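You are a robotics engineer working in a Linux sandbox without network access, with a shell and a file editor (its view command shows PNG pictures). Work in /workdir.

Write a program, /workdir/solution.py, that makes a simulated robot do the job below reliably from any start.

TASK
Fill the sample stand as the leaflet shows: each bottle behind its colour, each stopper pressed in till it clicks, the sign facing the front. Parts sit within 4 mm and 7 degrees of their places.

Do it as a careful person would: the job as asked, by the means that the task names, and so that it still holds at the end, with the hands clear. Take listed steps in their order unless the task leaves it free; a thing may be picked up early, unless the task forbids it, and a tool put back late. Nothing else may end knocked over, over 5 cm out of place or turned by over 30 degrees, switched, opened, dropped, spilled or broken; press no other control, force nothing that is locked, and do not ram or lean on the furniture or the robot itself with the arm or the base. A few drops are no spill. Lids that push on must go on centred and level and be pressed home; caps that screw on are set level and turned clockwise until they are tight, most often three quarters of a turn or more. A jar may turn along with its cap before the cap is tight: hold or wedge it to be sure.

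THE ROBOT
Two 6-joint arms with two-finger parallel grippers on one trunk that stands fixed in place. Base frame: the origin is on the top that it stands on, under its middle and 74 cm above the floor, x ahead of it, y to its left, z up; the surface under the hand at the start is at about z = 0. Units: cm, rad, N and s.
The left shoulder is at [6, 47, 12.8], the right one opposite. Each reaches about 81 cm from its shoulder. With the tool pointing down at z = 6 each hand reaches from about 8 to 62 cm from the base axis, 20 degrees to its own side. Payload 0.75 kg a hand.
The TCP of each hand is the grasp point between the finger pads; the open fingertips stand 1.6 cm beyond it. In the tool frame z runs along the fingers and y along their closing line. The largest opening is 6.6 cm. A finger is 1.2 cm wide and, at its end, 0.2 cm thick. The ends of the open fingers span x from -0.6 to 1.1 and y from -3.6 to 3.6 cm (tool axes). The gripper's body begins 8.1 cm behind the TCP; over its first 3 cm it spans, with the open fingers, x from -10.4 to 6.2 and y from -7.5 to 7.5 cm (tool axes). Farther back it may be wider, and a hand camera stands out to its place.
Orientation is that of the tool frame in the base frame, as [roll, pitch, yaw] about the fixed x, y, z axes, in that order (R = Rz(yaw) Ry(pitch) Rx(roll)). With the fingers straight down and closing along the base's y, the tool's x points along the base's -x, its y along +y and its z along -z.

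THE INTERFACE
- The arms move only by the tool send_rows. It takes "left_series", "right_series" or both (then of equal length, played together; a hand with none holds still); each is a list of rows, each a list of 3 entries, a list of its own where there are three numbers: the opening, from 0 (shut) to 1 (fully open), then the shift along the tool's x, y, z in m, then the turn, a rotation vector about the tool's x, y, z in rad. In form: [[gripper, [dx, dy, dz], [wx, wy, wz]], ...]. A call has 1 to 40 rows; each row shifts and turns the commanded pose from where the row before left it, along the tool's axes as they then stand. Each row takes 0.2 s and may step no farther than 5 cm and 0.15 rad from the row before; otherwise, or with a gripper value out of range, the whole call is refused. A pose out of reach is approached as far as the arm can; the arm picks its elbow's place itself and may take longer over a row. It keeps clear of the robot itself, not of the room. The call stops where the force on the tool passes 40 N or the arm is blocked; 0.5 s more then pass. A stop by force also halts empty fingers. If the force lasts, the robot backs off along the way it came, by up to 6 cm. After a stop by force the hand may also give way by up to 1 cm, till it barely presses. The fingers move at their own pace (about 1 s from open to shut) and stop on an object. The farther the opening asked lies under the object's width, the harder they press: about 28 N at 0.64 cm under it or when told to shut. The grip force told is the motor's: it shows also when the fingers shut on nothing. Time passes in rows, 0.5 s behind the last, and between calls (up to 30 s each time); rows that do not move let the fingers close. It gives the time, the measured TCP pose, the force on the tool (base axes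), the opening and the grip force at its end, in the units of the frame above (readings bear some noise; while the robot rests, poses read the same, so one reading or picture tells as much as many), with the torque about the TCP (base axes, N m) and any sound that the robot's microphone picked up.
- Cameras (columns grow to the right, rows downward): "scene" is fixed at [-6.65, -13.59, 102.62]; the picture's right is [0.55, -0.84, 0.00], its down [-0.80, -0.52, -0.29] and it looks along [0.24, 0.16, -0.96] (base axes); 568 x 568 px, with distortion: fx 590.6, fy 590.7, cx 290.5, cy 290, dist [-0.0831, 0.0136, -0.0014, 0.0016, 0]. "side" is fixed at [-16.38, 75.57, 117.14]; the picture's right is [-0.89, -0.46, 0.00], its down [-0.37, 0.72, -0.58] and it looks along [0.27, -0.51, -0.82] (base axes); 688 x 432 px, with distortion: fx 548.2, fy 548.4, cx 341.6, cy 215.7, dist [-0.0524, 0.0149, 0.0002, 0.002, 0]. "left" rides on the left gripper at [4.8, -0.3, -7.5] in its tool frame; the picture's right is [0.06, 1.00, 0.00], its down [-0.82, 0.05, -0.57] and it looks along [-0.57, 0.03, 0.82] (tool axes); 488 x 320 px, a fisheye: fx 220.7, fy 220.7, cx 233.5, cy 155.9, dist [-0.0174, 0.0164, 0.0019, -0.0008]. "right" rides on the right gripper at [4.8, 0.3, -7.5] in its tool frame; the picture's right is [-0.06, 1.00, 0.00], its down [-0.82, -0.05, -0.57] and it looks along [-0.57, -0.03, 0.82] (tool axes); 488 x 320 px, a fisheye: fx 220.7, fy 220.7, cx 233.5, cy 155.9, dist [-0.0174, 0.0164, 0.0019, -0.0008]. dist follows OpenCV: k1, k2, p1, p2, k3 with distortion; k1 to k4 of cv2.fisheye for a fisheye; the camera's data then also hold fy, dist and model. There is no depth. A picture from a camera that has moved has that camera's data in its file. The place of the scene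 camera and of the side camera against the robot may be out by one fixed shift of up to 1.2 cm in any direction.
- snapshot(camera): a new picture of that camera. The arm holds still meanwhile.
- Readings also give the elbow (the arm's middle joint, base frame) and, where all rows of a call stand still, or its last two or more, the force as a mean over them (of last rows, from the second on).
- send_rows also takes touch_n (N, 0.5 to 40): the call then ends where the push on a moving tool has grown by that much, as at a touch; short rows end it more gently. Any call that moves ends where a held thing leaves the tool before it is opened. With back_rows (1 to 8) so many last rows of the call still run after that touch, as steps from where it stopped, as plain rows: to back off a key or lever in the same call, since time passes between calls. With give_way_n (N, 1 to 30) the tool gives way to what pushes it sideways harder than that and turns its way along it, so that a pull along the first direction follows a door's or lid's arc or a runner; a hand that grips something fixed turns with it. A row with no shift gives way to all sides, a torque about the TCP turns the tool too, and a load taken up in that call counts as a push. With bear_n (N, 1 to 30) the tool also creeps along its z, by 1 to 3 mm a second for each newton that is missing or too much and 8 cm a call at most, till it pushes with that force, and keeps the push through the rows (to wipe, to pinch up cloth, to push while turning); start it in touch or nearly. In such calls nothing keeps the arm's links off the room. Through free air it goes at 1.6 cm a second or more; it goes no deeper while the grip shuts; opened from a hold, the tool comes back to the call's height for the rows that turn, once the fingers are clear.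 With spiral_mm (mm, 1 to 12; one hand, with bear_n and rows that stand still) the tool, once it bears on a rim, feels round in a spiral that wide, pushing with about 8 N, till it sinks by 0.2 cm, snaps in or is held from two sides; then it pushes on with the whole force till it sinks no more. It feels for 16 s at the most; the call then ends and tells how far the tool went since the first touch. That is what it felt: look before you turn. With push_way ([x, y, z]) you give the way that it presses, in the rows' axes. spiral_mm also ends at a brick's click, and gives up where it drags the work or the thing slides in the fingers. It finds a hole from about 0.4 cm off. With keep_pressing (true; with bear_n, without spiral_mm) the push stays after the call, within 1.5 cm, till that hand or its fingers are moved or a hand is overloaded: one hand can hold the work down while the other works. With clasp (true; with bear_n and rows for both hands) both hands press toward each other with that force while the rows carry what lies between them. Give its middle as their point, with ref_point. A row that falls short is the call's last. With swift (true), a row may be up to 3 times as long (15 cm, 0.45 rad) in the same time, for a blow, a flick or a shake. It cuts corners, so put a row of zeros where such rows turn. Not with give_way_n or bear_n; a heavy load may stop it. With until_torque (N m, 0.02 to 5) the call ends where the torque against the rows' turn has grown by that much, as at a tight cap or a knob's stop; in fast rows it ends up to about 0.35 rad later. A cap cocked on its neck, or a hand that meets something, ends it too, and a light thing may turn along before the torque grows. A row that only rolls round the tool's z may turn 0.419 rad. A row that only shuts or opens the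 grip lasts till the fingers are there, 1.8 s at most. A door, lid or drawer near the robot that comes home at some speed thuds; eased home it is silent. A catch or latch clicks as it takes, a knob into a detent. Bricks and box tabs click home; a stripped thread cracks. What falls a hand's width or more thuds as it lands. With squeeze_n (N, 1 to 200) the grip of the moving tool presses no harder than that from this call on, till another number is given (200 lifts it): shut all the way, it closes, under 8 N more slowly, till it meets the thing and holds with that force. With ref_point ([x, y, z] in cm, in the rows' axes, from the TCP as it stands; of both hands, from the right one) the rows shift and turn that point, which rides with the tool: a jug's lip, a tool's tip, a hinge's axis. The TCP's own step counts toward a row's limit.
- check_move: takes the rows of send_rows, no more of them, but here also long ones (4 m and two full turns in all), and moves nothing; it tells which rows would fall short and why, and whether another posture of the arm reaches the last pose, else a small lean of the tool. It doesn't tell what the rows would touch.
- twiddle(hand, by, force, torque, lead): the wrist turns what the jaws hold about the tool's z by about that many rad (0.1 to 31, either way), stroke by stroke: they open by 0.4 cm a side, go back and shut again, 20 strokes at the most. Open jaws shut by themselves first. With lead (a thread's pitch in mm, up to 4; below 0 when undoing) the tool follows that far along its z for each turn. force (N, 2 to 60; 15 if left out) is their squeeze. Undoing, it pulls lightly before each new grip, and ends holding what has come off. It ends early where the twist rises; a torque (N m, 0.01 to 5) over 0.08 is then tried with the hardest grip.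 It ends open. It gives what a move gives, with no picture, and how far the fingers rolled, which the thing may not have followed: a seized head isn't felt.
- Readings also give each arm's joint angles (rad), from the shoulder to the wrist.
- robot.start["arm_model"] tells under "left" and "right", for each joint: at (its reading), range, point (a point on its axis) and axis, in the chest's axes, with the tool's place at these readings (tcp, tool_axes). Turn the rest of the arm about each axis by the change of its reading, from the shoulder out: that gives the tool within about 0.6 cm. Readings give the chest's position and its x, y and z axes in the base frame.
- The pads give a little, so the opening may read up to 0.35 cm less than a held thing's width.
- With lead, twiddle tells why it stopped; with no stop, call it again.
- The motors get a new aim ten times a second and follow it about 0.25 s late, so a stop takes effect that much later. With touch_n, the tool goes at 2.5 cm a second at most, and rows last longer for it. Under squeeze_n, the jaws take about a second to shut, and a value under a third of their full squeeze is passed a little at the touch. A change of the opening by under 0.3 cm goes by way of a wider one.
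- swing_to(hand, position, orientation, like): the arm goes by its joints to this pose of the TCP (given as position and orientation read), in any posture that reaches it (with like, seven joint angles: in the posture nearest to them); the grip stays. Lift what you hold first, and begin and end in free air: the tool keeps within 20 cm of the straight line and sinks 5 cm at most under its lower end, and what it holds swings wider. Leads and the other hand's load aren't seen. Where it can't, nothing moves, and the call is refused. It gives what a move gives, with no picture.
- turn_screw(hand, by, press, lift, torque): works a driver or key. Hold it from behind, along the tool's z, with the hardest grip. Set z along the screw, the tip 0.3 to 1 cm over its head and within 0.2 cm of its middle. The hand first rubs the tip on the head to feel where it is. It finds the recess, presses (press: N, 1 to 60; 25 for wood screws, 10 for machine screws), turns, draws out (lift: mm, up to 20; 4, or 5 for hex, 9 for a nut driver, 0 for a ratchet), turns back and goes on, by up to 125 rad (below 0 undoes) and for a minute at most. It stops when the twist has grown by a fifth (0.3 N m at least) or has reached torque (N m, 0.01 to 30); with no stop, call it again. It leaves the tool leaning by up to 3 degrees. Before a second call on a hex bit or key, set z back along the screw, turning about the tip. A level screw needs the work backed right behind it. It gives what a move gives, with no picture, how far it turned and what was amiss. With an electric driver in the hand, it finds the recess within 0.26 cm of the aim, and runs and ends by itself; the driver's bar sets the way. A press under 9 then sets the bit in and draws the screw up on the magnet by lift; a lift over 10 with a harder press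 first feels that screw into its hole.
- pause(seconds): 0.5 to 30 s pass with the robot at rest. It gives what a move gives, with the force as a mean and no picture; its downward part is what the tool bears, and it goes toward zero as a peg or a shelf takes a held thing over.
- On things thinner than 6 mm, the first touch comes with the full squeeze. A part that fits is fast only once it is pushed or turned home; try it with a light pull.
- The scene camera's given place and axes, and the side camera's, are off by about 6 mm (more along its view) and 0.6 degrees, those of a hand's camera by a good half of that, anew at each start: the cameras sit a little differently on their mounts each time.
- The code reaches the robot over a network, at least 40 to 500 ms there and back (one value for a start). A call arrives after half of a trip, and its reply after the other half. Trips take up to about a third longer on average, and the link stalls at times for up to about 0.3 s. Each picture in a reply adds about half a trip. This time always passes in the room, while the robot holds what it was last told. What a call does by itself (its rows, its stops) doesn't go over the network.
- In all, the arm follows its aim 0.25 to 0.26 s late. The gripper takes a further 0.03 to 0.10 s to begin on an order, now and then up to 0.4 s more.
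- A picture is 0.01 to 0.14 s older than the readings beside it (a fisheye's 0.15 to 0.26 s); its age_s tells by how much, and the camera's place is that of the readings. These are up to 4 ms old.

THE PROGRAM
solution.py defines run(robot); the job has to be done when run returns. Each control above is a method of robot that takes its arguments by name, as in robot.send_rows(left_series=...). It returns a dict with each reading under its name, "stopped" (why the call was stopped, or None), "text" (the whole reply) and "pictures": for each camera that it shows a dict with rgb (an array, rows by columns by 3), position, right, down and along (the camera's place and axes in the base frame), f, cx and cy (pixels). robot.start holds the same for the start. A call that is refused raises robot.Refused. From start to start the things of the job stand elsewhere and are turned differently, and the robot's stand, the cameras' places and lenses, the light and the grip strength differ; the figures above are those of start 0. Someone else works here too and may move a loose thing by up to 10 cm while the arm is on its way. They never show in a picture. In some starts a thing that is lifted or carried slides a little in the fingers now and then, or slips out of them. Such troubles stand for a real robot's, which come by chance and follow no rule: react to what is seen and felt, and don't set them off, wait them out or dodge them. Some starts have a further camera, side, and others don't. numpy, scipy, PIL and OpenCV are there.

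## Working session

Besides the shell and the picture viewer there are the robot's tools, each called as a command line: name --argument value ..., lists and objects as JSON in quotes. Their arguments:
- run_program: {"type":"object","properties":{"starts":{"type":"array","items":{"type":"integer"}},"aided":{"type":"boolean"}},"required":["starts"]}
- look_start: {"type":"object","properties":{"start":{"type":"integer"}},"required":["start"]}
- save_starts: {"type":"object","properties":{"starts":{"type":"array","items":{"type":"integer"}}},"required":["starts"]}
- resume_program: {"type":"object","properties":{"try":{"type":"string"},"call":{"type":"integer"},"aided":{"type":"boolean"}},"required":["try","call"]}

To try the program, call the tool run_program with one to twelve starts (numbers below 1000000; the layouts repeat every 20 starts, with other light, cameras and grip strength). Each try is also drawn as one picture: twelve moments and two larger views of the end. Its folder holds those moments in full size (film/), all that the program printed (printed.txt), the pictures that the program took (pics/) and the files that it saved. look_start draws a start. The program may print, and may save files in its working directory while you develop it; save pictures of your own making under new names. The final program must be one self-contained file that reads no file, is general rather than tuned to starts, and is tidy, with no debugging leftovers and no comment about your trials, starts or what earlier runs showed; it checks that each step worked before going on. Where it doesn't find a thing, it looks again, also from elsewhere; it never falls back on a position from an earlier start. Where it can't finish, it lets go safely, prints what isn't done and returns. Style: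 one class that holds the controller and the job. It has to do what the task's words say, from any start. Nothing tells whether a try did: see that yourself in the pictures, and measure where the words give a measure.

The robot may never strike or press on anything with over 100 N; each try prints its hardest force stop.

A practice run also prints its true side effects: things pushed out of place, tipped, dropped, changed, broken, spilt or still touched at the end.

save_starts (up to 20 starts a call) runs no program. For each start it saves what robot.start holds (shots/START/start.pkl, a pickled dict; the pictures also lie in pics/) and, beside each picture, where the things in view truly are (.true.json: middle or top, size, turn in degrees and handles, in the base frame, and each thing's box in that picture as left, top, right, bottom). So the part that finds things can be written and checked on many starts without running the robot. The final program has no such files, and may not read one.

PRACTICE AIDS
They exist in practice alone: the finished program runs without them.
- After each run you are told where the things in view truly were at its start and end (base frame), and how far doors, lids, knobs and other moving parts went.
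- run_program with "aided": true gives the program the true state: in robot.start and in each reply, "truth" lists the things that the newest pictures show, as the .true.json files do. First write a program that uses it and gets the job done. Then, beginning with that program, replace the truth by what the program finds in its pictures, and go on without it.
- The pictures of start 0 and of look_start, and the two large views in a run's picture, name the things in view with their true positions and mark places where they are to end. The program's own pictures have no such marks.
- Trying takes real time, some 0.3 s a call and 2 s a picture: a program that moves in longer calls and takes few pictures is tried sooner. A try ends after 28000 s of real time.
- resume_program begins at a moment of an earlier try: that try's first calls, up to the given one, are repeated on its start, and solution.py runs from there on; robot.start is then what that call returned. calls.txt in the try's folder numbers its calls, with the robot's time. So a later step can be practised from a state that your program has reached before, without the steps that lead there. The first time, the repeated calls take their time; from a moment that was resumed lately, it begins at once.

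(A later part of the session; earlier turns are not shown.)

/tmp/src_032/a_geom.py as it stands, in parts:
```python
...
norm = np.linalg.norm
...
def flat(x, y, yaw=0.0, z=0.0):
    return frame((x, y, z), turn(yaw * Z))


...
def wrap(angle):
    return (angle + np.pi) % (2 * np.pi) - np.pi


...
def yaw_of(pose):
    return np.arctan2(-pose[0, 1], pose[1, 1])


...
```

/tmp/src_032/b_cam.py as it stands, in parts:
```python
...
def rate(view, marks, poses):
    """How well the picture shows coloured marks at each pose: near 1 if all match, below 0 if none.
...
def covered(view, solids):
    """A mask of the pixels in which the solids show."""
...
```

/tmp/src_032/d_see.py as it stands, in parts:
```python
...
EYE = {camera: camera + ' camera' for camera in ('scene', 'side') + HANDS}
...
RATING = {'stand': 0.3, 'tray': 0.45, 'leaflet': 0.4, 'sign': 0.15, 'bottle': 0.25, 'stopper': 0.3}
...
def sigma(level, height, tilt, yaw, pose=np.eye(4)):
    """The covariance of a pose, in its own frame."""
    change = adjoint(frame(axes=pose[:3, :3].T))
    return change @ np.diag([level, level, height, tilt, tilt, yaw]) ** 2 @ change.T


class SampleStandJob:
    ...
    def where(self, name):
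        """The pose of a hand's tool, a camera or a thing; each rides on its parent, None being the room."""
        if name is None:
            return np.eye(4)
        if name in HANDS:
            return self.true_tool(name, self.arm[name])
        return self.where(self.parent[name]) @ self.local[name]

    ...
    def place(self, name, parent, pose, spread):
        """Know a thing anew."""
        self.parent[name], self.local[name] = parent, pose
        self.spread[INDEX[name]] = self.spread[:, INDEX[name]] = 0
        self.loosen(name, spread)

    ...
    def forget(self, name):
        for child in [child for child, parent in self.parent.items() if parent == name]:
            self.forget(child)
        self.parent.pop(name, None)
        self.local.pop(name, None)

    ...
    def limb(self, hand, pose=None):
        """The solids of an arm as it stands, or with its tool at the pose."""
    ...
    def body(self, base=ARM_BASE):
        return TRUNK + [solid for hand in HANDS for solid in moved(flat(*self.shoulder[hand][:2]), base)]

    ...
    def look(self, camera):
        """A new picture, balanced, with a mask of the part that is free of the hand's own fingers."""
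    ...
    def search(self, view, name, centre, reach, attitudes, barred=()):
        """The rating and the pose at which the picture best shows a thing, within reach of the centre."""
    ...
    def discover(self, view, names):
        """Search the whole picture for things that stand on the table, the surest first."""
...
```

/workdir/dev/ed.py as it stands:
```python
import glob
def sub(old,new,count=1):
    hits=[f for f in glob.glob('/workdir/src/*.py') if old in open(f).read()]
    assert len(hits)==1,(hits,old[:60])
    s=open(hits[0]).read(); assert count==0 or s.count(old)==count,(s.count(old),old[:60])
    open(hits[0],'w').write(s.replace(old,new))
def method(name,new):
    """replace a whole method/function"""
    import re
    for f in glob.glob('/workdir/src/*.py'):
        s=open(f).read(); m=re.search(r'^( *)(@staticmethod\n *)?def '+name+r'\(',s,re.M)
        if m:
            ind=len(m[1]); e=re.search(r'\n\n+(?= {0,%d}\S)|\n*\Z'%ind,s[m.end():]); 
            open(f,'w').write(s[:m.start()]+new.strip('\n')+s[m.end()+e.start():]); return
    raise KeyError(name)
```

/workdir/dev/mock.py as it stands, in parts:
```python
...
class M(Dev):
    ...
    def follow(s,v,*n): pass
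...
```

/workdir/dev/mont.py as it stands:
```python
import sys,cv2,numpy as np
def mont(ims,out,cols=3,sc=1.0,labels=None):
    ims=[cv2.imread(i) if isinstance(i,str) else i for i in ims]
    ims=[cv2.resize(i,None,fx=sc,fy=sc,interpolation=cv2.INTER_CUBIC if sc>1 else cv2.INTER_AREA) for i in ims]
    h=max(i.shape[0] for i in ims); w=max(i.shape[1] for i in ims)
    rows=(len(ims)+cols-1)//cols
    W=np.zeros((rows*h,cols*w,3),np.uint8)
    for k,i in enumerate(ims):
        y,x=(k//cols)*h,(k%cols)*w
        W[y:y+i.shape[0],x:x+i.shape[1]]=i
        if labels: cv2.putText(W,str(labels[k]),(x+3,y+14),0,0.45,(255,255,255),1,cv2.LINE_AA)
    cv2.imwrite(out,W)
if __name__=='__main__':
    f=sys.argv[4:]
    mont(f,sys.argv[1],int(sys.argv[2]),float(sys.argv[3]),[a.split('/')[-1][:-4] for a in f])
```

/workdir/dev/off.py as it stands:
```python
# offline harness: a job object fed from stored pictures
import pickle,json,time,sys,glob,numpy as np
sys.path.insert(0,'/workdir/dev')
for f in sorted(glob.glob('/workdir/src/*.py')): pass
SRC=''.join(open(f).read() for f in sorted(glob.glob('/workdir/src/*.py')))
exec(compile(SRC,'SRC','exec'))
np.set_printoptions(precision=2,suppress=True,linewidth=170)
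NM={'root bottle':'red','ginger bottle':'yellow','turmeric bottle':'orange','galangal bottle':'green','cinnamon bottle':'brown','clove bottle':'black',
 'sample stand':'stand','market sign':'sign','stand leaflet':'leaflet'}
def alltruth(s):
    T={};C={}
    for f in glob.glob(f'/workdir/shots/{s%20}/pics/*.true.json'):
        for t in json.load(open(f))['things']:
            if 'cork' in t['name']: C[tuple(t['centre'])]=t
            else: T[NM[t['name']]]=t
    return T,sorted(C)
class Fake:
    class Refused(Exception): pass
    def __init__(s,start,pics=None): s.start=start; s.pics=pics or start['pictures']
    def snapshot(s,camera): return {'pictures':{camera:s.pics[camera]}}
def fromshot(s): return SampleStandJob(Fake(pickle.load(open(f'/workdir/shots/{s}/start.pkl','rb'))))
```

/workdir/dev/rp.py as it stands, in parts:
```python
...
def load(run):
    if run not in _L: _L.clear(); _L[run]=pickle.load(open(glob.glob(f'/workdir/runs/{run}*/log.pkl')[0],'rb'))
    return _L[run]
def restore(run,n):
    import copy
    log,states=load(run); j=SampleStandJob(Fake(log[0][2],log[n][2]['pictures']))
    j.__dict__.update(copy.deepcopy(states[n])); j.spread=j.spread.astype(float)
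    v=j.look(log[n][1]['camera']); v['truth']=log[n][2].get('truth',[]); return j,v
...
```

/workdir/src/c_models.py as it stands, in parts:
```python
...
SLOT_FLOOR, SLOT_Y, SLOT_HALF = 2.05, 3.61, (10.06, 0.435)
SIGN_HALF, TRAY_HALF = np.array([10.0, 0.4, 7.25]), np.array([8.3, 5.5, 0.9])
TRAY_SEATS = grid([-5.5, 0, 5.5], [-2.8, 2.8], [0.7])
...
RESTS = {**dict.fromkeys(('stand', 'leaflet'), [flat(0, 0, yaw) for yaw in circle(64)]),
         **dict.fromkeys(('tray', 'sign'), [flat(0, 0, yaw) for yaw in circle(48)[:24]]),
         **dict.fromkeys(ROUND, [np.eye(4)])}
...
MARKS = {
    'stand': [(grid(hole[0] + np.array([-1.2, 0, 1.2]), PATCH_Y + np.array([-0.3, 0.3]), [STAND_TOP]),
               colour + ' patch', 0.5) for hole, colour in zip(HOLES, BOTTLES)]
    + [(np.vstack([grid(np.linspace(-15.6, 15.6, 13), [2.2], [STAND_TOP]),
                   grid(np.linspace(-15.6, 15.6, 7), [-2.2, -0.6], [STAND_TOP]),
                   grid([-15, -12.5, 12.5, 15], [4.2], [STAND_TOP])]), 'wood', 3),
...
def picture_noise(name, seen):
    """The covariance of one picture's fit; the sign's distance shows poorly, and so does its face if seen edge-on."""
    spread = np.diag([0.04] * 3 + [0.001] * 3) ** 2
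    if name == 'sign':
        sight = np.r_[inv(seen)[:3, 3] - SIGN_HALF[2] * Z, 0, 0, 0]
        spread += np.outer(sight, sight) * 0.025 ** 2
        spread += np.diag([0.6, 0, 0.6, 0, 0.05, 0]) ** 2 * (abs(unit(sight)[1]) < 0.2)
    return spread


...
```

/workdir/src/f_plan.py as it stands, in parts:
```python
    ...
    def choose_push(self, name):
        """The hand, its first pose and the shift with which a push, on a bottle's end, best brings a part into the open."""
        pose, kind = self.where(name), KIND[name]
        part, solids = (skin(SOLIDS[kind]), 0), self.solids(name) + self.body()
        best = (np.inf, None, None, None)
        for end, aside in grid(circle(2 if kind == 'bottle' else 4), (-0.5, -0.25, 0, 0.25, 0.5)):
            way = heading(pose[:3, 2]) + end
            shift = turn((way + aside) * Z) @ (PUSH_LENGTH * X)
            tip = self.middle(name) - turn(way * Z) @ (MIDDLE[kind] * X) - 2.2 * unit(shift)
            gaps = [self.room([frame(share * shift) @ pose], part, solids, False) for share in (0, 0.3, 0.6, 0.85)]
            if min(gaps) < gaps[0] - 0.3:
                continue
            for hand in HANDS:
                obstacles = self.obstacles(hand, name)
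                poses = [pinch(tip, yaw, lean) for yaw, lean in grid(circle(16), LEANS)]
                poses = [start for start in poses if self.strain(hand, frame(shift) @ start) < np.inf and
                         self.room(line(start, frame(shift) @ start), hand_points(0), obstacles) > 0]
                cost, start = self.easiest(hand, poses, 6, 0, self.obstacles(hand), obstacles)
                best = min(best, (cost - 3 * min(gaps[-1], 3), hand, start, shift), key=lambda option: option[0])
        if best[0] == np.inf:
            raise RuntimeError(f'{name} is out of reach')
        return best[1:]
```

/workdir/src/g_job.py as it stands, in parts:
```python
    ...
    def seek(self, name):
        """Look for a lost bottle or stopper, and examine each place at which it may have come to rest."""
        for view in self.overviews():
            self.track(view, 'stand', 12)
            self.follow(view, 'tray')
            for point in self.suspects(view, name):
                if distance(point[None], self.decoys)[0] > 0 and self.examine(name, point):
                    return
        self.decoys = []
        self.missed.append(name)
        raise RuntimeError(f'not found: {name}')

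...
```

View /workdir/v/a.png

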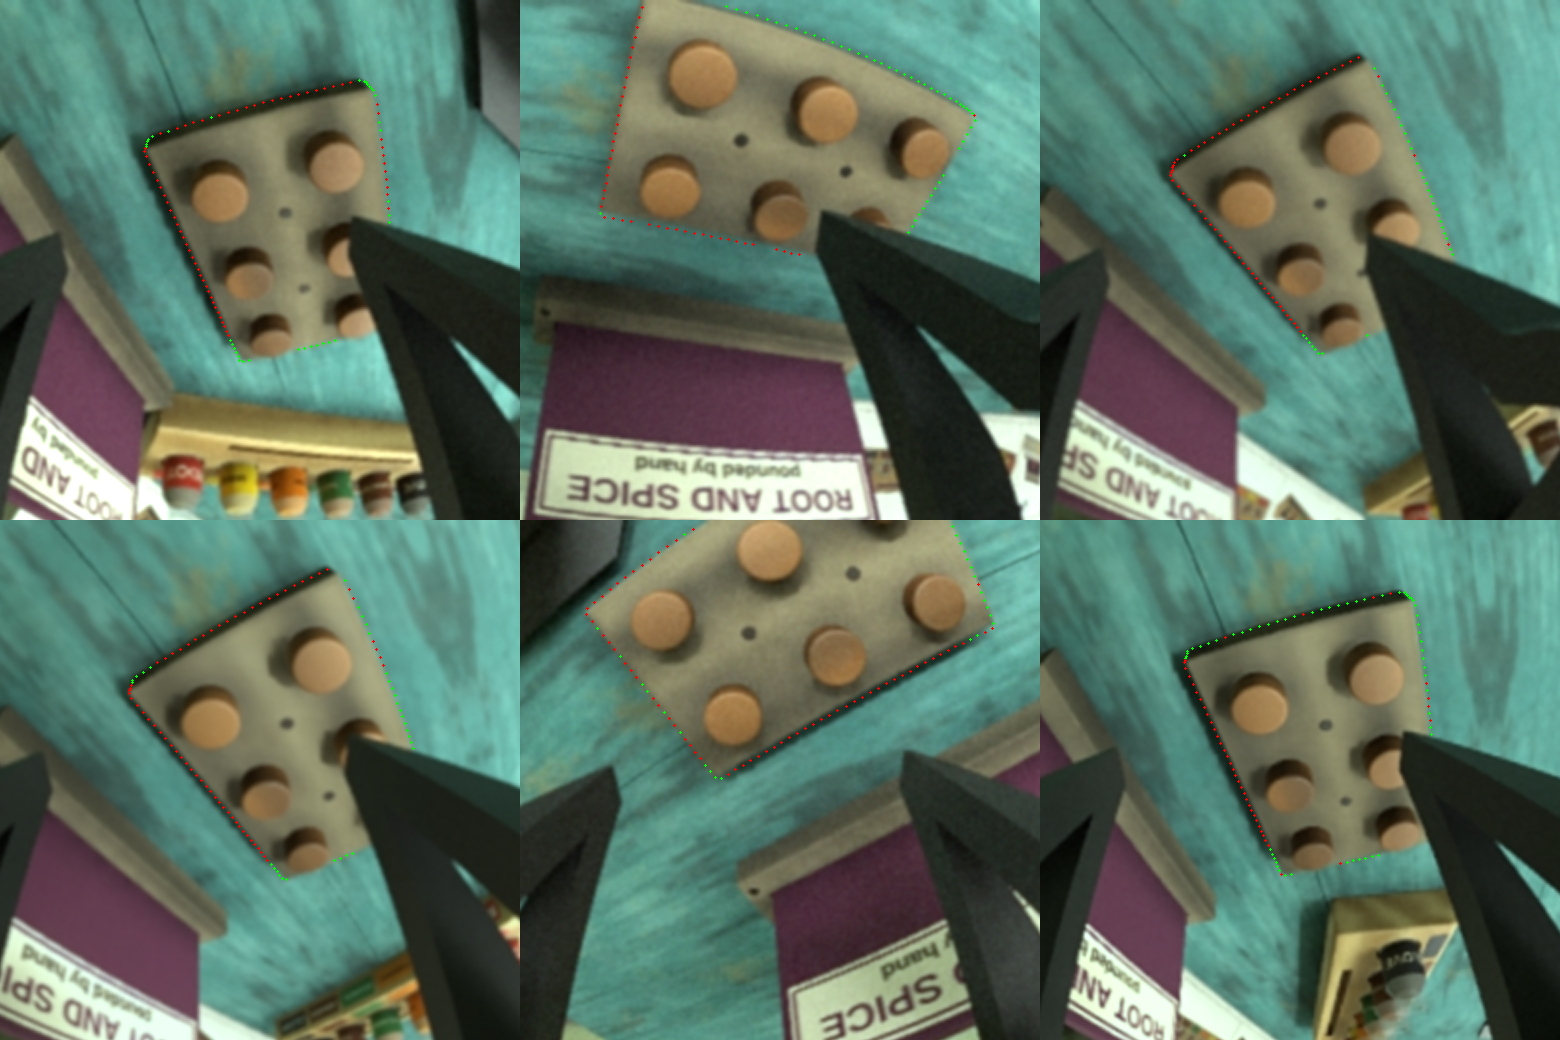

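```bash
cd /workdir; cat > /tmp/e1.py <<'E'
exec(open('/workdir/dev/ed.py').read())
sub("np.array([8.3, 5.5, 0.9])","np.array([8.5, 5.5, 0.8])")
sub('''    """The covariance of one picture's fit; the sign's distance shows poorly, and so does its face if seen edge-on."""
    spread = np.diag([0.04] * 3 + [0.001] * 3) ** 2
''','''    """The covariance of one picture's fit.

    Shadows blur the tray's edges; the sign's distance shows poorly, and so does its face if seen edge-on."""
    spread = np.diag([0.3] * 3 + [0.02] * 3 if name == 'tray' else [0.04] * 3 + [0.001] * 3) ** 2
''')
E
python /tmp/e1.py; cat > dev/y4.py <<'E'
exec(open('/workdir/dev/rp.py').read().split("if __name__")[0])
import re
_f=fit_edges; LAST=[]
def fit_edges(*a):
    r=_f(*a)
    if len(a[4])>2: LAST.append(f'{r[0]}/{r[1]:.2f}')
    return r
def truth(s):
    T,C=alltruth(s); sg=T['sign']['centre']; return np.array([sg[0]-14,sg[1]])
def disc(j,v,s,tag):
    j.forget('tray'); LAST.clear()
    if 'stand' not in j.local: j.discover(v,['stand'])
    LAST.clear(); j.discover(v,['tray'])
    if 'tray' in j.local:
        p=j.where('tray'); e=p[:2,3]-truth(s); dy=np.degrees(wrap(2*yaw_of(p)-np.pi)/2)
        print(tag,v['camera'],'found',e,round(dy,1),LAST,'WRONG' if norm(e)>2.5 or abs(dy)>4 else '',flush=True)
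    else: print(tag,v['camera'],'none',LAST,flush=True)
if sys.argv[1]=='logs':
    for d in sorted(glob.glob('runs/02[5-9]*/log.pkl')+glob.glob('runs/03*/log.pkl')):
        run=d.split('/')[1]; log,st=load(run)
        if not st or run.startswith('028'): continue
        j,v=restore(run,min(st)); 
        if v['camera']=='scene': disc(j,v,int(run.split('start')[1]),run)
else:
    for s in list(range(20))+list(range(1000,1118)):
        try: j=fromshot(s)
        except FileNotFoundError: continue
        for c in ('scene','side'):
            if EYE[c] in j.local: j=fromshot(s); disc(j,j.look(c),s,s)
E
(python dev/y4.py logs > /tmp/y4a.txt 2>&1 &) ; timeout 570 python dev/y4.py shots > /tmp/y4b.txt 2>&1; cat /tmp/y4a.txt | cut -c1-110; wc -l /tmp/y4b.txt; grep -c found /tmp/y4b.txt; grep WRONG /tmp/y4b.txt; grep none /tmp/y4b.txt | grep -v '\[\]'
```

```text
027_start1029 scene found [-0.33 -1.38] 0.4 ['90/0.69'] 
027_start1034 scene found [-1.4   0.16] -0.0 ['108/0.87'] 
027_start1047 scene found [-1.16 -0.16] -0.2 ['95/0.70'] 
027_start1050 scene found [1.63 1.17] -0.4 ['94/0.76'] 
027_start1070 scene found [0.01 0.7 ] -0.7 ['74/0.60'] 
027_start1082 scene found [ 0.28 -0.83] -0.3 ['98/0.72'] 
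027_start1094 scene found [ 0.68 -1.45] 0.2 ['106/0.85'] 
027_start1099 scene found [ 0.18 -1.09] -0.9 ['97/0.71'] 
027_start1106 scene found [0.2  0.88] -0.1 ['117/0.94'] 
027_start1110 scene found [-0.27 -1.11] -0.1 ['97/0.71'] 
027_start1112 scene found [1.79 1.01] -1.7 ['81/0.65'] 
027_start77 scene found [0.66 0.09] -0.7 ['93/0.68'] 
030_start312 scene found [1.22 1.41] 0.5 ['77/0.62'] 
030_start313 scene found [0.94 1.03] 0.0 ['86/0.69'] 
030_start314 scene found [-0.04  0.55] 0.1 ['96/0.71'] 
030_start315 scene found [ 0.86 -0.9 ] -0.4 ['79/0.64'] 
030_start316 scene found [ 1.31 -0.77] -0.1 ['85/0.69'] 
030_start317 scene found [0.82 1.76] -0.5 ['100/0.81'] 
030_start318 scene found [1.27 1.23] 0.2 ['105/0.85'] 
030_start319 scene found [0.36 0.92] -0.1 ['118/0.87'] 
031_start320 scene found [0.67 0.44] 0.6 ['81/0.68'] 
031_start321 scene found [0.05 0.57] -0.3 ['92/0.74'] 
031_start322 scene found [-0.09  2.21] 0.0 ['84/0.68'] 
031_start323 scene found [1.05 0.36] -0.4 ['100/0.81'] 
031_start324 scene found [-1.24  1.43] 0.2 ['84/0.68'] 
031_start325 scene found [ 0.49 -0.63] 1.4 ['70/0.56'] 
031_start326 scene found [ 0.24 -0.25] -0.3 ['87/0.70'] 
031_start327 scene found [-1.62 -2.69] -0.2 ['85/0.65'] WRONG
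032_start428 scene none []
032_start429 scene found [-0.37 -0.66] 0.2 ['101/0.74'] 
032_start430 scene found [-0.58 -0.52] -0.7 ['95/0.70'] 
032_start431 scene found [-0.21  0.01] 0.1 ['105/0.85'] 
032_start432 scene found [-0.73 -1.39] 0.2 ['99/0.80'] 
032_start433 scene found [0.3  1.53] -0.5 ['84/0.68'] 
032_start434 scene found [-0.1  -0.13] 0.1 ['101/0.74'] 
032_start435 scene found [0.24 1.05] 0.0 ['84/0.68'] 
032_start436 scene found [-1.23  0.36] -0.8 ['75/0.66'] 
032_start437 scene none ['70/0.52']
032_start438 scene found [-1.08 -1.12] -0.3 ['98/0.72'] 
032_start439 scene found [-0.75  0.37] -0.4 ['97/0.78'] 
76 /tmp/y4b.txt
71
1013 scene found [1.57 1.95] 0.6 ['85/0.70'] WRONG
12 scene none ['57/0.54', '35/0.28']
17 side none ['24/0.67']
1004 scene none ['46/0.53', '39/0.31']
1008 scene none ['26/0.93']
```

```bash
cd /workdir; rm -rf /tmp/src_edges; cp -r src /tmp/src_edges; cp /tmp/src_032/* src/; cat > dev/y5.py <<'E'
exec(open('/workdir/dev/rp.py').read().split("if __name__")[0])
def truth(s):
    T,C=alltruth(s); sg=T['sign']['centre']; return np.array([sg[0]-14,sg[1]])
def disc(j,v,s,tag):
    out=[]
    j.forget('tray')
    for mask in (0,1):
        if mask: v=dict(v,free=v['free']*~covered(v,j.limb('left')+j.limb('right')+j.body()))
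        r,p=j.search(v,'tray',(truth(s)[0],truth(s)[1]),14,RESTS['tray'])
        if p is None: out.append('0.00 none '); continue
        e=p[:2,3]-truth(s); dy=np.degrees(wrap(2*yaw_of(p)-np.pi)/2)
        out.append(f'{r:.2f} '+('WRONG' if norm(e)>3.6 or abs(dy)>8 else 'ok   '))
    print(tag,v['camera'],*out,flush=True)
if sys.argv[1]=='logs':
    for run in ('032_start437','032_start428','032_start430'):
        log,st=load(run); j,v=restore(run,min(st)); disc(j,v,int(run.split('start')[1]),run)
for s in (list(range(20))+list(range(1000,1118)))[sys.argv[1]=='logs'::2]:
    try: j=fromshot(s)
    except FileNotFoundError: continue
    for c in ('scene','side'):
        if EYE[c] in j.local: disc(j,j.look(c),s,s)
E
(python dev/y5.py logs > /tmp/y5a.txt 2>&1 &) ; timeout 570 python dev/y5.py shots > /tmp/y5b.txt 2>&1; sleep 10; cat /tmp/y5a.txt /tmp/y5b.txt | wc -l; cat /tmp/y5a.txt /tmp/y5b.txt | awk '$3<0.7 || $5<0.7 || /WRONG/'
```

```text
279
032_start437 scene 0.48 WRONG 0.53 ok   
032_start428 scene 0.44 ok    0.42 ok   
032_start430 scene 0.56 ok    0.57 ok   
1 side 0.67 ok    0.60 ok   
3 side 0.66 ok    0.48 ok   
5 scene 0.75 ok    0.53 ok   
7 scene 0.65 ok    0.51 ok   
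7 side 0.53 ok    0.49 ok   
13 side 0.66 ok    0.65 ok   
15 side 0.36 ok    0.34 ok   
17 side 0.45 WRONG 0.45 WRONG
19 side 0.71 ok    0.59 ok   
1003 side 0.60 ok    0.54 ok   
1013 side 0.73 ok    0.60 ok   
1015 side 0.68 ok    0.66 ok   
1017 side 0.65 ok    0.65 ok   
1021 side 0.69 ok    0.69 ok   
1031 side 0.67 WRONG 0.67 WRONG
1037 scene 0.75 ok    0.54 ok   
1037 side 0.85 ok    0.65 ok   
1039 side 0.68 ok    0.56 ok   
1041 scene 0.58 ok    0.49 ok   
1041 side 0.65 ok    0.69 ok   
1043 side 0.20 WRONG 0.13 WRONG
1045 scene 0.67 ok    0.55 ok   
1049 scene 0.66 ok    0.56 ok   
1053 scene 0.66 ok    0.63 ok   
1055 side 0.57 ok    0.40 ok   
1057 side 0.83 ok    0.67 ok   
1059 scene 0.66 ok    0.66 ok   
1063 scene 0.72 ok    0.69 ok   
1063 side 0.63 ok    0.63 ok   
1065 scene 0.51 ok    0.46 ok   
1067 scene 0.64 ok    0.64 ok   
1069 scene 0.82 ok    0.69 ok   
1073 scene 0.68 ok    0.70 ok   
1075 side 0.44 ok    0.46 ok   
1077 side 0.46 ok    0.43 ok   
1081 scene 0.63 ok    0.56 ok   
1081 side 0.55 ok    0.44 WRONG
1083 side 0.17 WRONG 0.11 WRONG
1085 scene 0.76 ok    0.59 ok   
1087 scene 0.59 ok    0.68 ok   
1089 scene 0.62 ok    0.52 ok   
1093 side 0.62 ok    0.40 ok   
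1097 side 0.62 ok    0.56 ok   
1101 scene 0.62 ok    0.60 ok   
1101 side 0.79 ok    0.58 ok   
1103 scene 0.78 ok    0.69 ok   
1103 side 0.80 ok    0.60 ok   
1105 side 0.52 ok    0.46 ok   
1109 side 0.75 ok    0.67 ok   
1117 scene 0.77 ok    0.63 ok   
1117 side 0.86 ok    0.68 ok   
2 scene 0.65 ok    0.60 ok   
4 scene 0.59 ok    0.55 ok   
6 side 0.63 ok    0.59 ok   
16 scene 0.68 ok    0.66 ok   
16 side 0.47 ok    0.46 ok   
18 scene 0.73 ok    0.59 ok   
18 side 0.69 ok    0.52 ok   
1004 scene 0.76 ok    0.66 ok   
1008 scene 0.61 ok    0.36 ok   
1008 side 0.59 ok    0.58 ok   
1022 scene 0.66 ok    0.59 ok   
1024 scene 0.74 ok    0.67 ok   
1024 side 0.72 ok    0.62 ok   
1026 scene 0.74 ok    0.65 ok   
1034 scene 0.63 ok    0.53 ok   
1038 side 0.33 ok    0.36 ok   
1040 side 0.78 ok    0.64 ok   
1042 scene 0.47 ok    0.48 ok   
1044 side 0.53 ok    0.53 ok   
1046 scene 0.69 ok    0.69 ok   
1056 side 0.86 ok    0.61 ok   
1058 scene 0.45 WRONG 0.46 ok   
1058 side 0.61 WRONG 0.61 WRONG
1060 side 0.72 ok    0.63 ok   
1062 scene 0.54 ok    0.44 ok   
1064 side 0.69 WRONG 0.69 WRONG
1068 side 0.68 ok    0.46 ok   
1072 scene 0.43 ok    0.51 ok   
1074 scene 0.76 ok    0.65 ok   
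1076 scene 0.82 ok    0.62 ok   
1076 side 0.36 WRONG 0.32 WRONG
1078 side 0.72 ok    0.66 ok   
1080 side 0.39 ok    0.35 ok   
1082 scene 0.65 ok    0.42 ok   
1088 scene 0.73 ok    0.60 ok   
1090 side 0.66 ok    0.66 ok   
1092 scene 0.57 ok    0.44 ok   
1094 side 0.57 ok    0.62 ok   
1096 scene 0.52 ok    0.52 ok   
1096 side 0.73 ok    0.59 ok   
1098 scene 0.75 ok    0.62 ok   
1098 side 0.56 ok    0.50 ok   
1104 side 0.85 ok    0.69 ok   
1106 side 0.84 ok    0.67 ok   
1108 side 0.75 ok    0.59 ok   
1112 side 0.65 ok    0.55 ok   
1114 scene 0.63 ok    0.70 ok   
1116 side 0.86 ok    0.68 ok   
```

```bash
cd /workdir; cat > dev/y6.py <<'E'
exec(open('/workdir/dev/rp.py').read().split("if __name__")[0])
import re
runs=[d.split('/')[1] for d in sorted(glob.glob('runs/027*/log.pkl')+glob.glob('runs/03*/log.pkl'))][int(sys.argv[1])::2]
for run in runs:
    idx=sorted({int(m) for m in re.findall(r'\[(\d+)\] +search tray',open(f'runs/{run}/out.txt').read())})
    out=[]
    for n in idx[1:12]:
        j,v=restore(run,n)
        if 'tray' not in j.local: continue
        p=j.where('tray'); now=rate(v,MARKS['tray'],p[None])[0]
        a=j.search(v,'tray',p[:3,3],12,[flat(0,0,yaw_of(p)+x) for x in np.arange(-.5,.51,.125)])[0]
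        b=j.search(v,'tray',p[:3,3],12,[flat(0,0,yaw_of(p)+x) for x in np.arange(.75,2.4,.125)])[0]
        out.append(f'{v["camera"][0]}{now:.2f}/{a:.2f}/{b:.2f}'+('!' if b>max(a,now+.1,.45) else ''))
    print(run,*out,flush=True)
E
(python dev/y6.py 0 > /tmp/y6a.txt 2>&1 &) ; timeout 570 python dev/y6.py 1 > /tmp/y6b.txt 2>&1; sleep 15; sort /tmp/y6a.txt /tmp/y6b.txt | sed 's/0\././g'
```

```text
027_start1029 s.32/.83/.51 l.00/.00/.00 l.00/.00/.00 l.30/.64/.39 r.49/.76/.49 r.70/.73/.45 r.65/.69/.47 r.77/.78/.47 r.48/.53/.47 r.63/.64/.42
027_start1034 s.40/.88/.51 l.00/.07/.07 l.03/.00/.00 l.48/.52/.33 s.68/.84/.47 r.60/.70/.40 r.64/.68/.42 r.62/.64/.43 r.69/.71/.45 r.51/.54/.46 r.57/.59/.36
027_start1047 s.83/.90/.53 l.01/.15/.10 l.24/.22/.22 l.48/.56/.37 l.00/.00/.00 r.64/.65/.44 r.66/.69/.43 r.56/.57/.37 r.69/.71/.43 r.46/.48/.38 r.54/.57/.37
027_start1050 r.63/.78/.45 r.74/.78/.45 r.67/.71/.45 r.67/.76/.47 l.65/.68/.42 l.62/.66/.42
027_start1070 s.23/.41/.43 r.66/.73/.46 r.67/.77/.47 r.67/.69/.46 r.66/.75/.46 l.66/.69/.42 l.64/.67/.44
027_start1082 s.22/.11/.11 r.51/.68/.44 r.58/.62/.42 r.65/.68/.48 r.69/.71/.43 r.58/.63/.39 r.61/.61/.36
027_start1094 s.30/.86/.47 l.00/.05/.07 r.59/.74/.42 r.64/.70/.43 r.67/.70/.46 r.72/.75/.52 r.53/.55/.43 r.62/.62/.39
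027_start1099 r.58/.60/.41 r.75/.79/.47 r.71/.73/.47 r.69/.73/.41 r.45/.48/.44 r.60/.61/.39
027_start1106 s.85/.91/.54 s.83/.86/.48 r.62/.67/.49 r.67/.71/.43 r.68/.71/.49 r.70/.75/.47 r.46/.51/.44 r.63/.66/.41
027_start1110 r.64/.70/.45 r.71/.73/.45 r.66/.70/.47 r.65/.73/.44 l.65/.66/.42 l.60/.63/.43
027_start1112 s.06/.68/.43 l.01/.00/.00 r.39/.76/.48 r.69/.79/.46 r.61/.70/.50 r.68/.76/.50 r.47/.52/.45 r.66/.66/.42
027_start77 r.74/.76/.47 r.68/.72/.45 r.73/.74/.47 r.68/.71/.41 r.52/.54/.47 r.64/.66/.40
030_start312 s.79/.92/.53 s.64/.91/.52 r.59/.71/.48 s.88/.89/.52 r.66/.70/.48 r.75/.79/.50 s.82/.82/.46 r.48/.53/.47 r.66/.68/.41
030_start313 s.77/.89/.49 s.74/.89/.48 s.73/.89/.48 s.89/.89/.48 s.89/.89/.48 s.89/.89/.48 s.89/.89/.48 s.88/.89/.47 s.88/.89/.48 s.88/.89/.48 s.89/.89/.48
030_start314 r.67/.70/.45 s.87/.89/.53 r.67/.71/.45 r.69/.70/.48 r.73/.76/.46 s.76/.77/.45 r.61/.62/.44 r.61/.64/.39
030_start315 s.79/.90/.51 r.61/.72/.49 r.69/.72/.44 r.67/.68/.46 s.79/.79/.46 r.69/.75/.46 s.75/.76/.45 r.60/.62/.44 r.57/.62/.40
030_start316 s.85/.90/.53 s.79/.88/.47 r.59/.71/.43 s.85/.85/.48 r.59/.61/.41 r.67/.67/.40 r.70/.73/.41 r.40/.45/.36 s.71/.72/.41 s.71/.72/.41 s.71/.72/.41
030_start317 s.76/.88/.51 r.51/.67/.42 s.83/.87/.50 r.63/.68/.45 r.68/.72/.45 r.72/.72/.43 r.47/.52/.45 r.61/.63/.40
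030_start318 s.79/.87/.49 s.82/.87/.50 r.69/.77/.45 r.68/.78/.45 r.70/.73/.50 r.68/.72/.43 r.53/.55/.46
030_start319 s.76/.81/.48 s.73/.80/.46 s.75/.82/.47
031_start320 r.63/.74/.42 r.72/.78/.49 r.63/.68/.49 r.72/.74/.46 r.46/.50/.44 r.49/.52/.42
031_start321 r.69/.78/.49 r.74/.79/.48 r.71/.73/.49 r.73/.78/.48 r.47/.50/.45 r.62/.65/.38
031_start322 r.60/.73/.49 r.65/.67/.44 s.89/.89/.54 r.68/.70/.46 r.70/.77/.47 r.62/.66/.41 r.67/.67/.39
031_start323 s.86/.88/.50 s.85/.88/.50 s.84/.88/.50 s.36/.55/.37 r.61/.72/.47 r.66/.70/.43 r.70/.71/.49 r.69/.71/.42 s.65/.71/.42 r.57/.61/.42 r.58/.61/.38
031_start324 s.85/.87/.48 s.69/.75/.45 r.66/.72/.47 s.84/.85/.49 s.68/.71/.45 l.00/.00/.00 l.00/.00/.00 l.17/.40/.28 l.00/.00/.00 l.62/.67/.40 r.77/.79/.49
031_start325 s.78/.88/.49 s.83/.88/.49 s.86/.92/.52 r.61/.73/.44 r.74/.79/.45 r.71/.74/.49 r.76/.76/.46 r.46/.50/.45 l.64/.66/.43
031_start326 s.81/.86/.48 r.66/.69/.47 r.68/.74/.43 r.68/.71/.47 r.72/.75/.48 r.43/.48/.41 r.62/.63/.39
031_start327 r.41/.71/.49 r.66/.71/.47 r.71/.71/.47 s.77/.77/.46 r.71/.77/.46 r.52/.60/.43 r.62/.64/.40
032_start428 r.59/.66/.40 r.72/.77/.46 r.58/.66/.47 r.70/.73/.44 r.44/.46/.42 r.48/.48/.39
032_start429 r.62/.71/.45 r.70/.73/.46 r.68/.72/.49 r.75/.78/.45 r.46/.48/.44 r.61/.62/.40
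032_start430 r.68/.73/.44 r.67/.77/.46 r.65/.67/.45 r.64/.72/.43 l.59/.65/.42 l.64/.66/.41
032_start431 r.67/.70/.51 r.63/.76/.47 r.74/.75/.50 r.69/.74/.45 r.50/.52/.43 r.65/.65/.40
032_start432 r.61/.67/.44 r.74/.80/.45 r.58/.64/.47 r.67/.71/.48 r.46/.51/.44 r.60/.61/.37
032_start433 r.66/.68/.44 r.80/.83/.46 r.68/.72/.48 r.65/.67/.39 r.48/.52/.46 r.62/.65/.40
032_start434 r.72/.77/.48 r.67/.70/.44 r.65/.69/.48 r.72/.75/.49 r.51/.54/.46 r.61/.62/.39
032_start435 r.71/.73/.47 r.70/.73/.44 r.63/.69/.46 r.68/.74/.45 r.57/.61/.42 r.57/.63/.39
032_start436 r.67/.69/.43 r.61/.67/.37 r.68/.72/.48 r.70/.72/.43 r.45/.48/.40 r.58/.62/.42
032_start437 r.34/.49/.76! r.40/.53/.79! r.37/.42/.72! s.39/.45/.38 s.37/.47/.43 s.37/.48/.42 r.34/.36/.68! r.49/.52/.73! r.34/.37/.62! s.35/.48/.43 r.30/.41/.69!
032_start438 r.67/.71/.48 r.76/.78/.48 r.72/.75/.50 r.72/.75/.43 r.70/.71/.45 r.62/.64/.41
032_start439 r.66/.68/.45 r.64/.64/.41 r.69/.70/.48 r.66/.70/.39 r.44/.48/.43 r.59/.62/.39
```

```bash
cd /workdir; cat > /tmp/e1.py <<'E'
exec(open('/workdir/dev/ed.py').read())
method('follow','''
    def follow_tray(self, view):
        """Correct the pose of the tray, which is known by its colours alone, if the picture shows a better one."""
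        pose = self.where('tray')
        attitudes = [flat(0, 0, yaw_of(pose) - np.pi / 2) @ rest for rest in RESTS['tray']]
        rating, found = self.search(view, 'tray', pose[:3, 3], 12, attitudes)
        if rating > max(RATING['tray'], rate(view, MARKS['tray'], pose[None])[0] + 0.15):
            self.place('tray', None, found, sigma(0.5, 0.02, 0.002, 0.04))
''')
sub("self.follow(view, 'tray')","self.follow_tray(view)",2)
sub('"""The hand, its first pose and the shift with which a push, on a bottle\'s end, best brings a part into the open."""','"""The hand, its first pose and the shift with which a push best brings a part into the open."""')
E
python /tmp/e1.py; grep -n "follow" src/*.py dev/mock.py dev/wrap.py; grep -h -A1 'RESTING stopper' runs/032_start437/out.txt | cut -c1-150 | head -60; echo; grep -h -A1 'RESTING stopper' runs/03[01]*/out.txt | grep -v '^--' | cut -c1-150 | head -80
```

```text
src/d_see.py:303:    def follow_tray(self, view):
src/g_job.py:37:            self.follow_tray(view)
src/g_job.py:101:            self.follow_tray(view)
dev/mock.py:83:    def follow(s,v,*n): pass
[250]   RESTING stopper 1 near [34.84 21.58 1.35] 3 views score 56.73 [37.74 17.85 4.9 90.0 165.0]
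[250]     l stopper 1 FAIL 8/0.31 d=0.00   err [1.94 39.35 2.9] tilt 90.0/0
--
[260]   RESTING stopper 1 near [56.64 -1.78 1.35] 3 views score 70.03 [61.66 -0.21 1.35 90.0 45.0]
[260]     r stopper 1 FAIL 0/0.00 d=0.00   err [25.86 21.29 -0.65] tilt 90.0/0
--
[269]   RESTING stopper 1 near [70.45 1.79 1.35] 3 views score 0.0 [65.5 -0.76 1.3 0.0 0.0]
[277]   RESTING stopper 1 near [30.05 -30.33 2.75] 3 views score 154.07 [31.31 -33.28 1.35 90.0 150.0]
[277]      true cork stopper [30.2 -27.0 2.0] 0 -90.0
--
[285]   RESTING stopper 1 near [28.79 -18.96 2.75] 3 views score -0.0 [23.84 -23.46 2.25 0.0 0.0]
[285]      true cork stopper [30.2 -21.5 2.0] 0 -90.0
[291]   RESTING stopper 1 near [36.15 -24.52 2.75] 3 views score -0.0 [31.2 -29.02 2.25 0.0 0.0]
[291]      true cork stopper [30.2 -21.5 2.0] 0 -90.0
--
[298]   RESTING stopper 1 near [32.54 18.24 5.35] 3 views score 65.63 [37.4 17.54 4.9 90.0 150.0]
[298]     l stopper 1 FAIL 9/0.27 d=0.00   err [1.6 39.04 2.9] tilt 90.0/0
--
[308]   RESTING stopper 1 near [25.37 -0.67 5.35] 3 views score 23.65 [29.94 -2.73 4.99 59.01 150.0]
[308]     r stopper 1 ok 19/0.68 d=0.05   err [-0.23 18.73 2.98] tilt 59.2/0
--
[326]   RESTING stopper 1 near [29.96 -2.76 4.97] 3 views score 33.73 [29.71 -2.58 4.9 90.0 165.0]
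[326]     r stopper 1 ok 15/0.54 d=0.16   err [-0.36 18.82 2.87] tilt 90.0/0
--
[348]   RESTING stopper 1 near [29.82 -2.68 4.88] 3 views score 32.11 [29.59 -2.66 4.99 59.01 165.0]
[348]     r stopper 1 ok 20/0.65 d=0.07   err [-0.55 18.85 2.98] tilt 59.3/0
--
[368]   RESTING stopper 1 near [29.75 -2.67 4.96] 3 views score 30.85 [29.51 -2.65 4.99 59.01 165.0]
[368]     r stopper 1 ok 21/0.68 d=0.09   err [-0.59 18.85 2.98] tilt 59.3/0
--
[386]   RESTING stopper 1 near [73.55 -45.79 1.35] 3 views score 19.77 [78.55 -50.83 1.35 90.0 -60.0]
[392]   RESTING stopper 1 near [25.09 -60.88 1.35] 3 views score 35.19 [20.59 -65.83 1.3 180.0 0.0]
[392]     r stopper 1 FAIL 9/0.23 d=0.00   err [-9.61 -33.33 -0.7] tilt 180.0/0
--
[400]   RESTING stopper 1 near [19.24 -62.85 1.35] 3 views score 64.68 [15.49 -67.8 1.3 180.0 0.0]
[400]     r stopper 1 FAIL 0/0.00 d=0.00   err [-14.71 -35.3 -0.7] tilt 180.0/0
--
[408]   RESTING stopper 1 near [35.53 -30.02 2.75] 3 views score 154.78 [35.68 -32.72 1.3 0.0 0.0]
[408]      true cork stopper [30.2 -27.0 2.0] 0 -90.0
--
[441]   RESTING stopper 1 near [15.0 0.05 1.3] 3 views score 101.59 [14.85 -0.1 1.3 0.0 0.0]
[441]      true cork stopper [14.8 0.0 1.3] 0 -130.0
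--
[457]   RESTING stopper 1 near [14.82 -0.14 1.25] 3 views score -132.84 [12.95 4.85 1.44 59.01 150.0]
[457] FETCH stopper 1 t=1069.6
--
[466]   RESTING stopper 1 near [53.39 -38.4 1.35] 3 views score -0.0 [48.44 -39.6 1.3 0.0 0.0]
[472]   RESTING stopper 1 near [13.79 -64.56 1.35] 3 views score 61.4 [10.94 -67.56 1.3 180.0 0.0]
[472]     r stopper 1 FAIL 12/0.30 d=0.00   err [-19.26 -35.06 -0.7] tilt 180.0/0
--
[481]   RESTING stopper 1 near [66.65 0.66 1.35] 3 views score 0.0 [61.7 0.06 1.3 0.0 0.0]
[489]   RESTING stopper 1 near [35.73 -30.02 2.75] 3 views score 145.03 [30.85 -33.27 1.35 90.0 150.0]
[489]      true cork stopper [30.2 -27.0 2.0] 0 -90.0
--
[497]   RESTING stopper 1 near [34.07 -18.84 2.75] 3 views score -0.0 [29.12 -23.04 2.25 0.0 0.0]
[497]      true cork stopper [30.2 -21.5 2.0] 0 -90.0
--
[503]   RESTING stopper 1 near [24.8 -1.08 5.35] 3 views score 25.83 [29.66 -2.4 4.9 90.0 165.0]
[503]     r stopper 1 ok 14/0.54 d=0.17   err [-0.39 19.02 2.88] tilt 90.0/0
--

[792]   RESTING stopper 1 near [39.91 -6.29 1.35] 3 views score 114.75 [38.61 -5.18 1.35 90.0 -60.0]
[792]      true cork stopper [38.7 -6.3 1.4] 91 -159.0
[861]   RESTING stopper 4 near [55.09 25.6 1.35] 3 views score 34.42 [56.09 22.28 1.35 90.0 -15.0]
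[861]     l stopper 4 FAIL 6/0.15 d=0.00   err [22.69 16.08 -8.45] tilt 90.0/0
[867]   RESTING stopper 4 near [56.09 22.28 1.35] 3 views score 35.43 [56.18 22.25 1.35 90.0 -15.0]
[867]     l stopper 4 FAIL 9/0.23 d=0.00   err [22.78 16.05 -8.45] tilt 90.0/0
[876]   RESTING stopper 4 near [56.18 22.25 1.35] 3 views score 34.99 [56.28 22.23 1.35 90.0 -15.0]
[876]     l stopper 4 FAIL 7/0.17 d=0.00   err [22.88 16.03 -8.45] tilt 90.0/0
[885]   RESTING stopper 4 near [56.28 22.23 1.35] 3 views score 33.64 [56.23 22.35 1.35 90.0 -15.0]
[885]     l stopper 4 FAIL 9/0.23 d=0.00   err [22.83 16.15 -8.45] tilt 90.0/0
[894]   RESTING stopper 4 near [56.23 22.35 1.35] 3 views score 31.98 [56.33 22.35 1.35 90.0 0.0]
[894]     l stopper 4 FAIL 15/0.38 d=0.00   err [22.93 16.15 -8.45] tilt 90.0/0
[903]   RESTING stopper 4 near [56.33 22.35 1.35] 3 views score 30.39 [56.28 22.5 1.35 90.0 0.0]
[903]     l stopper 4 FAIL 12/0.31 d=0.00   err [22.88 16.3 -8.45] tilt 90.0/0
[912]   RESTING stopper 4 near [56.28 22.5 1.35] 3 views score 31.5 [56.22 22.48 1.35 90.0 -15.0]
[912]     l stopper 4 FAIL 9/0.23 d=0.00   err [22.82 16.28 -8.45] tilt 90.0/0
[1180]   RESTING stopper 4 near [56.22 22.48 1.35] 3 views score 33.07 [56.17 22.63 1.35 90.0 0.0]
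[1180]     l stopper 4 FAIL 8/0.20 d=0.00   err [15.37 9.13 -8.45] tilt 90.0/0
[1189]   RESTING stopper 4 near [56.17 22.63 1.35] 3 views score 33.72 [56.27 22.15 1.35 90.0 -15.0]
[1189]     l stopper 4 FAIL 9/0.23 d=0.00   err [15.47 8.65 -8.45] tilt 90.0/0
[1198]   RESTING stopper 4 near [56.27 22.15 1.35] 3 views score 32.6 [56.22 22.42 1.35 90.0 -15.0]
[1198]     l stopper 4 FAIL 8/0.20 d=0.00   err [15.42 8.92 -8.45] tilt 90.0/0
[1207]   RESTING stopper 4 near [56.22 22.42 1.35] 3 views score 29.91 [56.31 22.25 1.35 90.0 -15.0]
[1207]     l stopper 4 FAIL 6/0.15 d=0.00   err [15.51 8.75 -8.45] tilt 90.0/0
[1216]   RESTING stopper 4 near [56.31 22.25 1.35] 3 views score 33.02 [56.26 22.25 1.35 90.0 0.0]
[1216]     l stopper 4 FAIL 12/0.31 d=0.00   err [15.46 8.75 -8.45] tilt 90.0/0
[1225]   RESTING stopper 4 near [56.26 22.25 1.35] 3 views score 31.77 [56.21 22.4 1.35 90.0 0.0]
[1225]     l stopper 4 FAIL 8/0.20 d=0.00   err [15.41 8.9 -8.45] tilt 90.0/0
[1234]   RESTING stopper 4 near [56.21 22.4 1.35] 3 views score 31.5 [56.31 22.37 1.35 90.0 -15.0]
[1234]     l stopper 4 FAIL 7/0.17 d=0.00   err [15.51 8.87 -8.45] tilt 90.0/0
[529]   RESTING stopper 1 near [31.44 -33.12 1.3] 3 views score 128.0 [31.34 -32.85 1.35 90.0 -165.0]
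[529]      true cork stopper [25.8 -31.5 2.0] 0 -90.0
[734]   RESTING stopper 4 near [26.0 -25.62 1.3] 3 views score 128.41 [26.0 -25.78 1.3 0.0 0.0]
[734]      true cork stopper [25.8 -31.5 2.0] 0 -90.0
[779]   RESTING stopper 5 near [28.12 -21.44 1.3] 3 views score 101.17 [27.68 -21.29 1.3 0.0 0.0]
[779]      true cork stopper [27.6 -22.2 1.3] 0 -109.0
[832]   RESTING stopper 1 near [14.93 -2.91 1.7] 3 views score 111.19 [15.05 -2.4 1.35 90.0 -105.0]
[832]      true cork stopper [15.0 -3.3 1.3] 91 159.0
[206]   RESTING stopper 1 near [44.7 -37.35 1.35] 3 views score 105.28 [44.55 -37.05 1.3 180.0 0.0]
[206]      true cork stopper [44.4 -37.6 1.3] 180 125.0
[233]   RESTING stopper 1 near [15.09 -0.11 1.7] 3 views score 80.1 [15.62 0.12 1.35 90.0 -135.0]
[233]      true cork stopper [15.5 -0.5 1.4] 91 133.0
[311]   RESTING stopper 1 near [15.02 -0.09 1.7] 3 views score 82.44 [14.64 -0.17 1.35 90.0 45.0]
[311]      true cork stopper [14.5 -0.9 1.4] 91 -49.0
[422]   RESTING stopper 4 near [42.06 -16.33 1.35] 3 views score 107.22 [41.61 -16.03 1.3 180.0 0.0]
[422]      true cork stopper [35.8 -16.5 2.0] 0 -90.0
[448]   RESTING stopper 4 near [11.58 9.08 1.7] 3 views score 105.06 [12.11 8.7 1.35 90.0 135.0]
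[448]      true cork stopper [12.0 8.1 1.3] 91 -134.0
[345]   RESTING stopper 3 near [27.77 -7.77 1.35] 3 views score 88.24 [26.42 -8.37 1.3 0.0 0.0]
[345]      true cork stopper [30.2 -11.5 2.0] 0 -90.0
[389]   RESTING stopper 4 near [23.44 -9.0 1.3] 3 views score 105.26 [23.74 -9.0 1.3 0.0 0.0]
[389]      true cork stopper [23.0 -8.0 1.3] 0 -65.0
[343]   RESTING stopper 1 near [39.7 23.42 1.35] 3 views score 118.59 [41.0 22.16 1.35 90.0 120.0]
[343]      true cork stopper [40.1 23.2 1.4] 91 -156.0
[349]   RESTING stopper 1 near [40.96 22.14 1.34] 3 views score 117.28 [41.06 22.08 1.35 90.0 120.0]
[349]      true cork stopper [40.1 23.2 1.4] 91 -156.0
[361]   RESTING stopper 1 near [34.87 25.83 1.35] 3 views score 37.0 [39.9 22.7 1.44 59.01 15.0]
[361]      true cork stopper [40.1 23.2 1.4] 91 -156.0
[432]   RESTING stopper 1 near [15.15 8.92 1.7] 3 views score 102.19 [14.78 9.3 1.35 90.0 -135.0]
[432]      true cork stopper [13.9 10.3 1.3] 91 136.0
[794]   RESTING stopper 5 near [23.5 -9.82 1.3] 3 views score 90.3 [23.08 -9.46 1.35 90.0 -75.0]
[794]      true cork stopper [22.3 -8.5 1.3] 58 4.0
[800]   RESTING stopper 5 near [23.07 -9.4 1.36] 3 views score 88.87 [23.24 -9.48 1.44 59.01 -75.0]
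[800]      true cork stopper [22.3 -8.5 1.3] 58 4.0
[812]   RESTING stopper 5 near [21.33 -16.44 1.43] 3 views score -14.91 [26.32 -11.42 1.44 59.01 60.0]
[812] FETCH stopper 5 t=2220.8
[820]   RESTING stopper 5 near [23.5 -9.82 1.3] 3 views score 87.93 [23.2 -9.47 1.35 90.0 -90.0]
[820]      true cork stopper [22.3 -8.5 1.3] 58 4.0
[826]   RESTING stopper 5 near [23.21 -9.42 1.36] 3 views score 86.23 [23.24 -9.36 1.35 90.0 -75.0]
[826]      true cork stopper [22.3 -8.5 1.3] 58 4.0
[838]   RESTING stopper 5 near [21.27 -16.29 1.36] 3 views score -16.99 [26.31 -11.34 1.44 59.01 0.0]
[838] FETCH stopper 5 t=2309.2
[846]   RESTING stopper 5 near [21.35 -9.86 1.35] 3 views score 92.14 [23.17 -9.49 1.44 59.01 -75.0]
[846]      true cork stopper [22.3 -8.5 1.3] 58 4.0
[852]   RESTING stopper 5 near [23.21 -9.5 1.43] 3 views score 91.14 [23.23 -9.44 1.35 90.0 -75.0]
[852]      true cork stopper [22.3 -8.5 1.3] 58 4.0
[864]   RESTING stopper 5 near [21.45 -16.42 1.36] 3 views score -8.79 [26.45 -11.39 1.44 59.01 60.0]
[864] FETCH stopper 5 t=2396.9
[872]   RESTING stopper 5 near [21.35 -9.86 1.35] 3 views score 94.66 [23.17 -9.49 1.44 59.01 -75.0]
[872]      true cork stopper [22.3 -8.5 1.3] 58 4.0
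```

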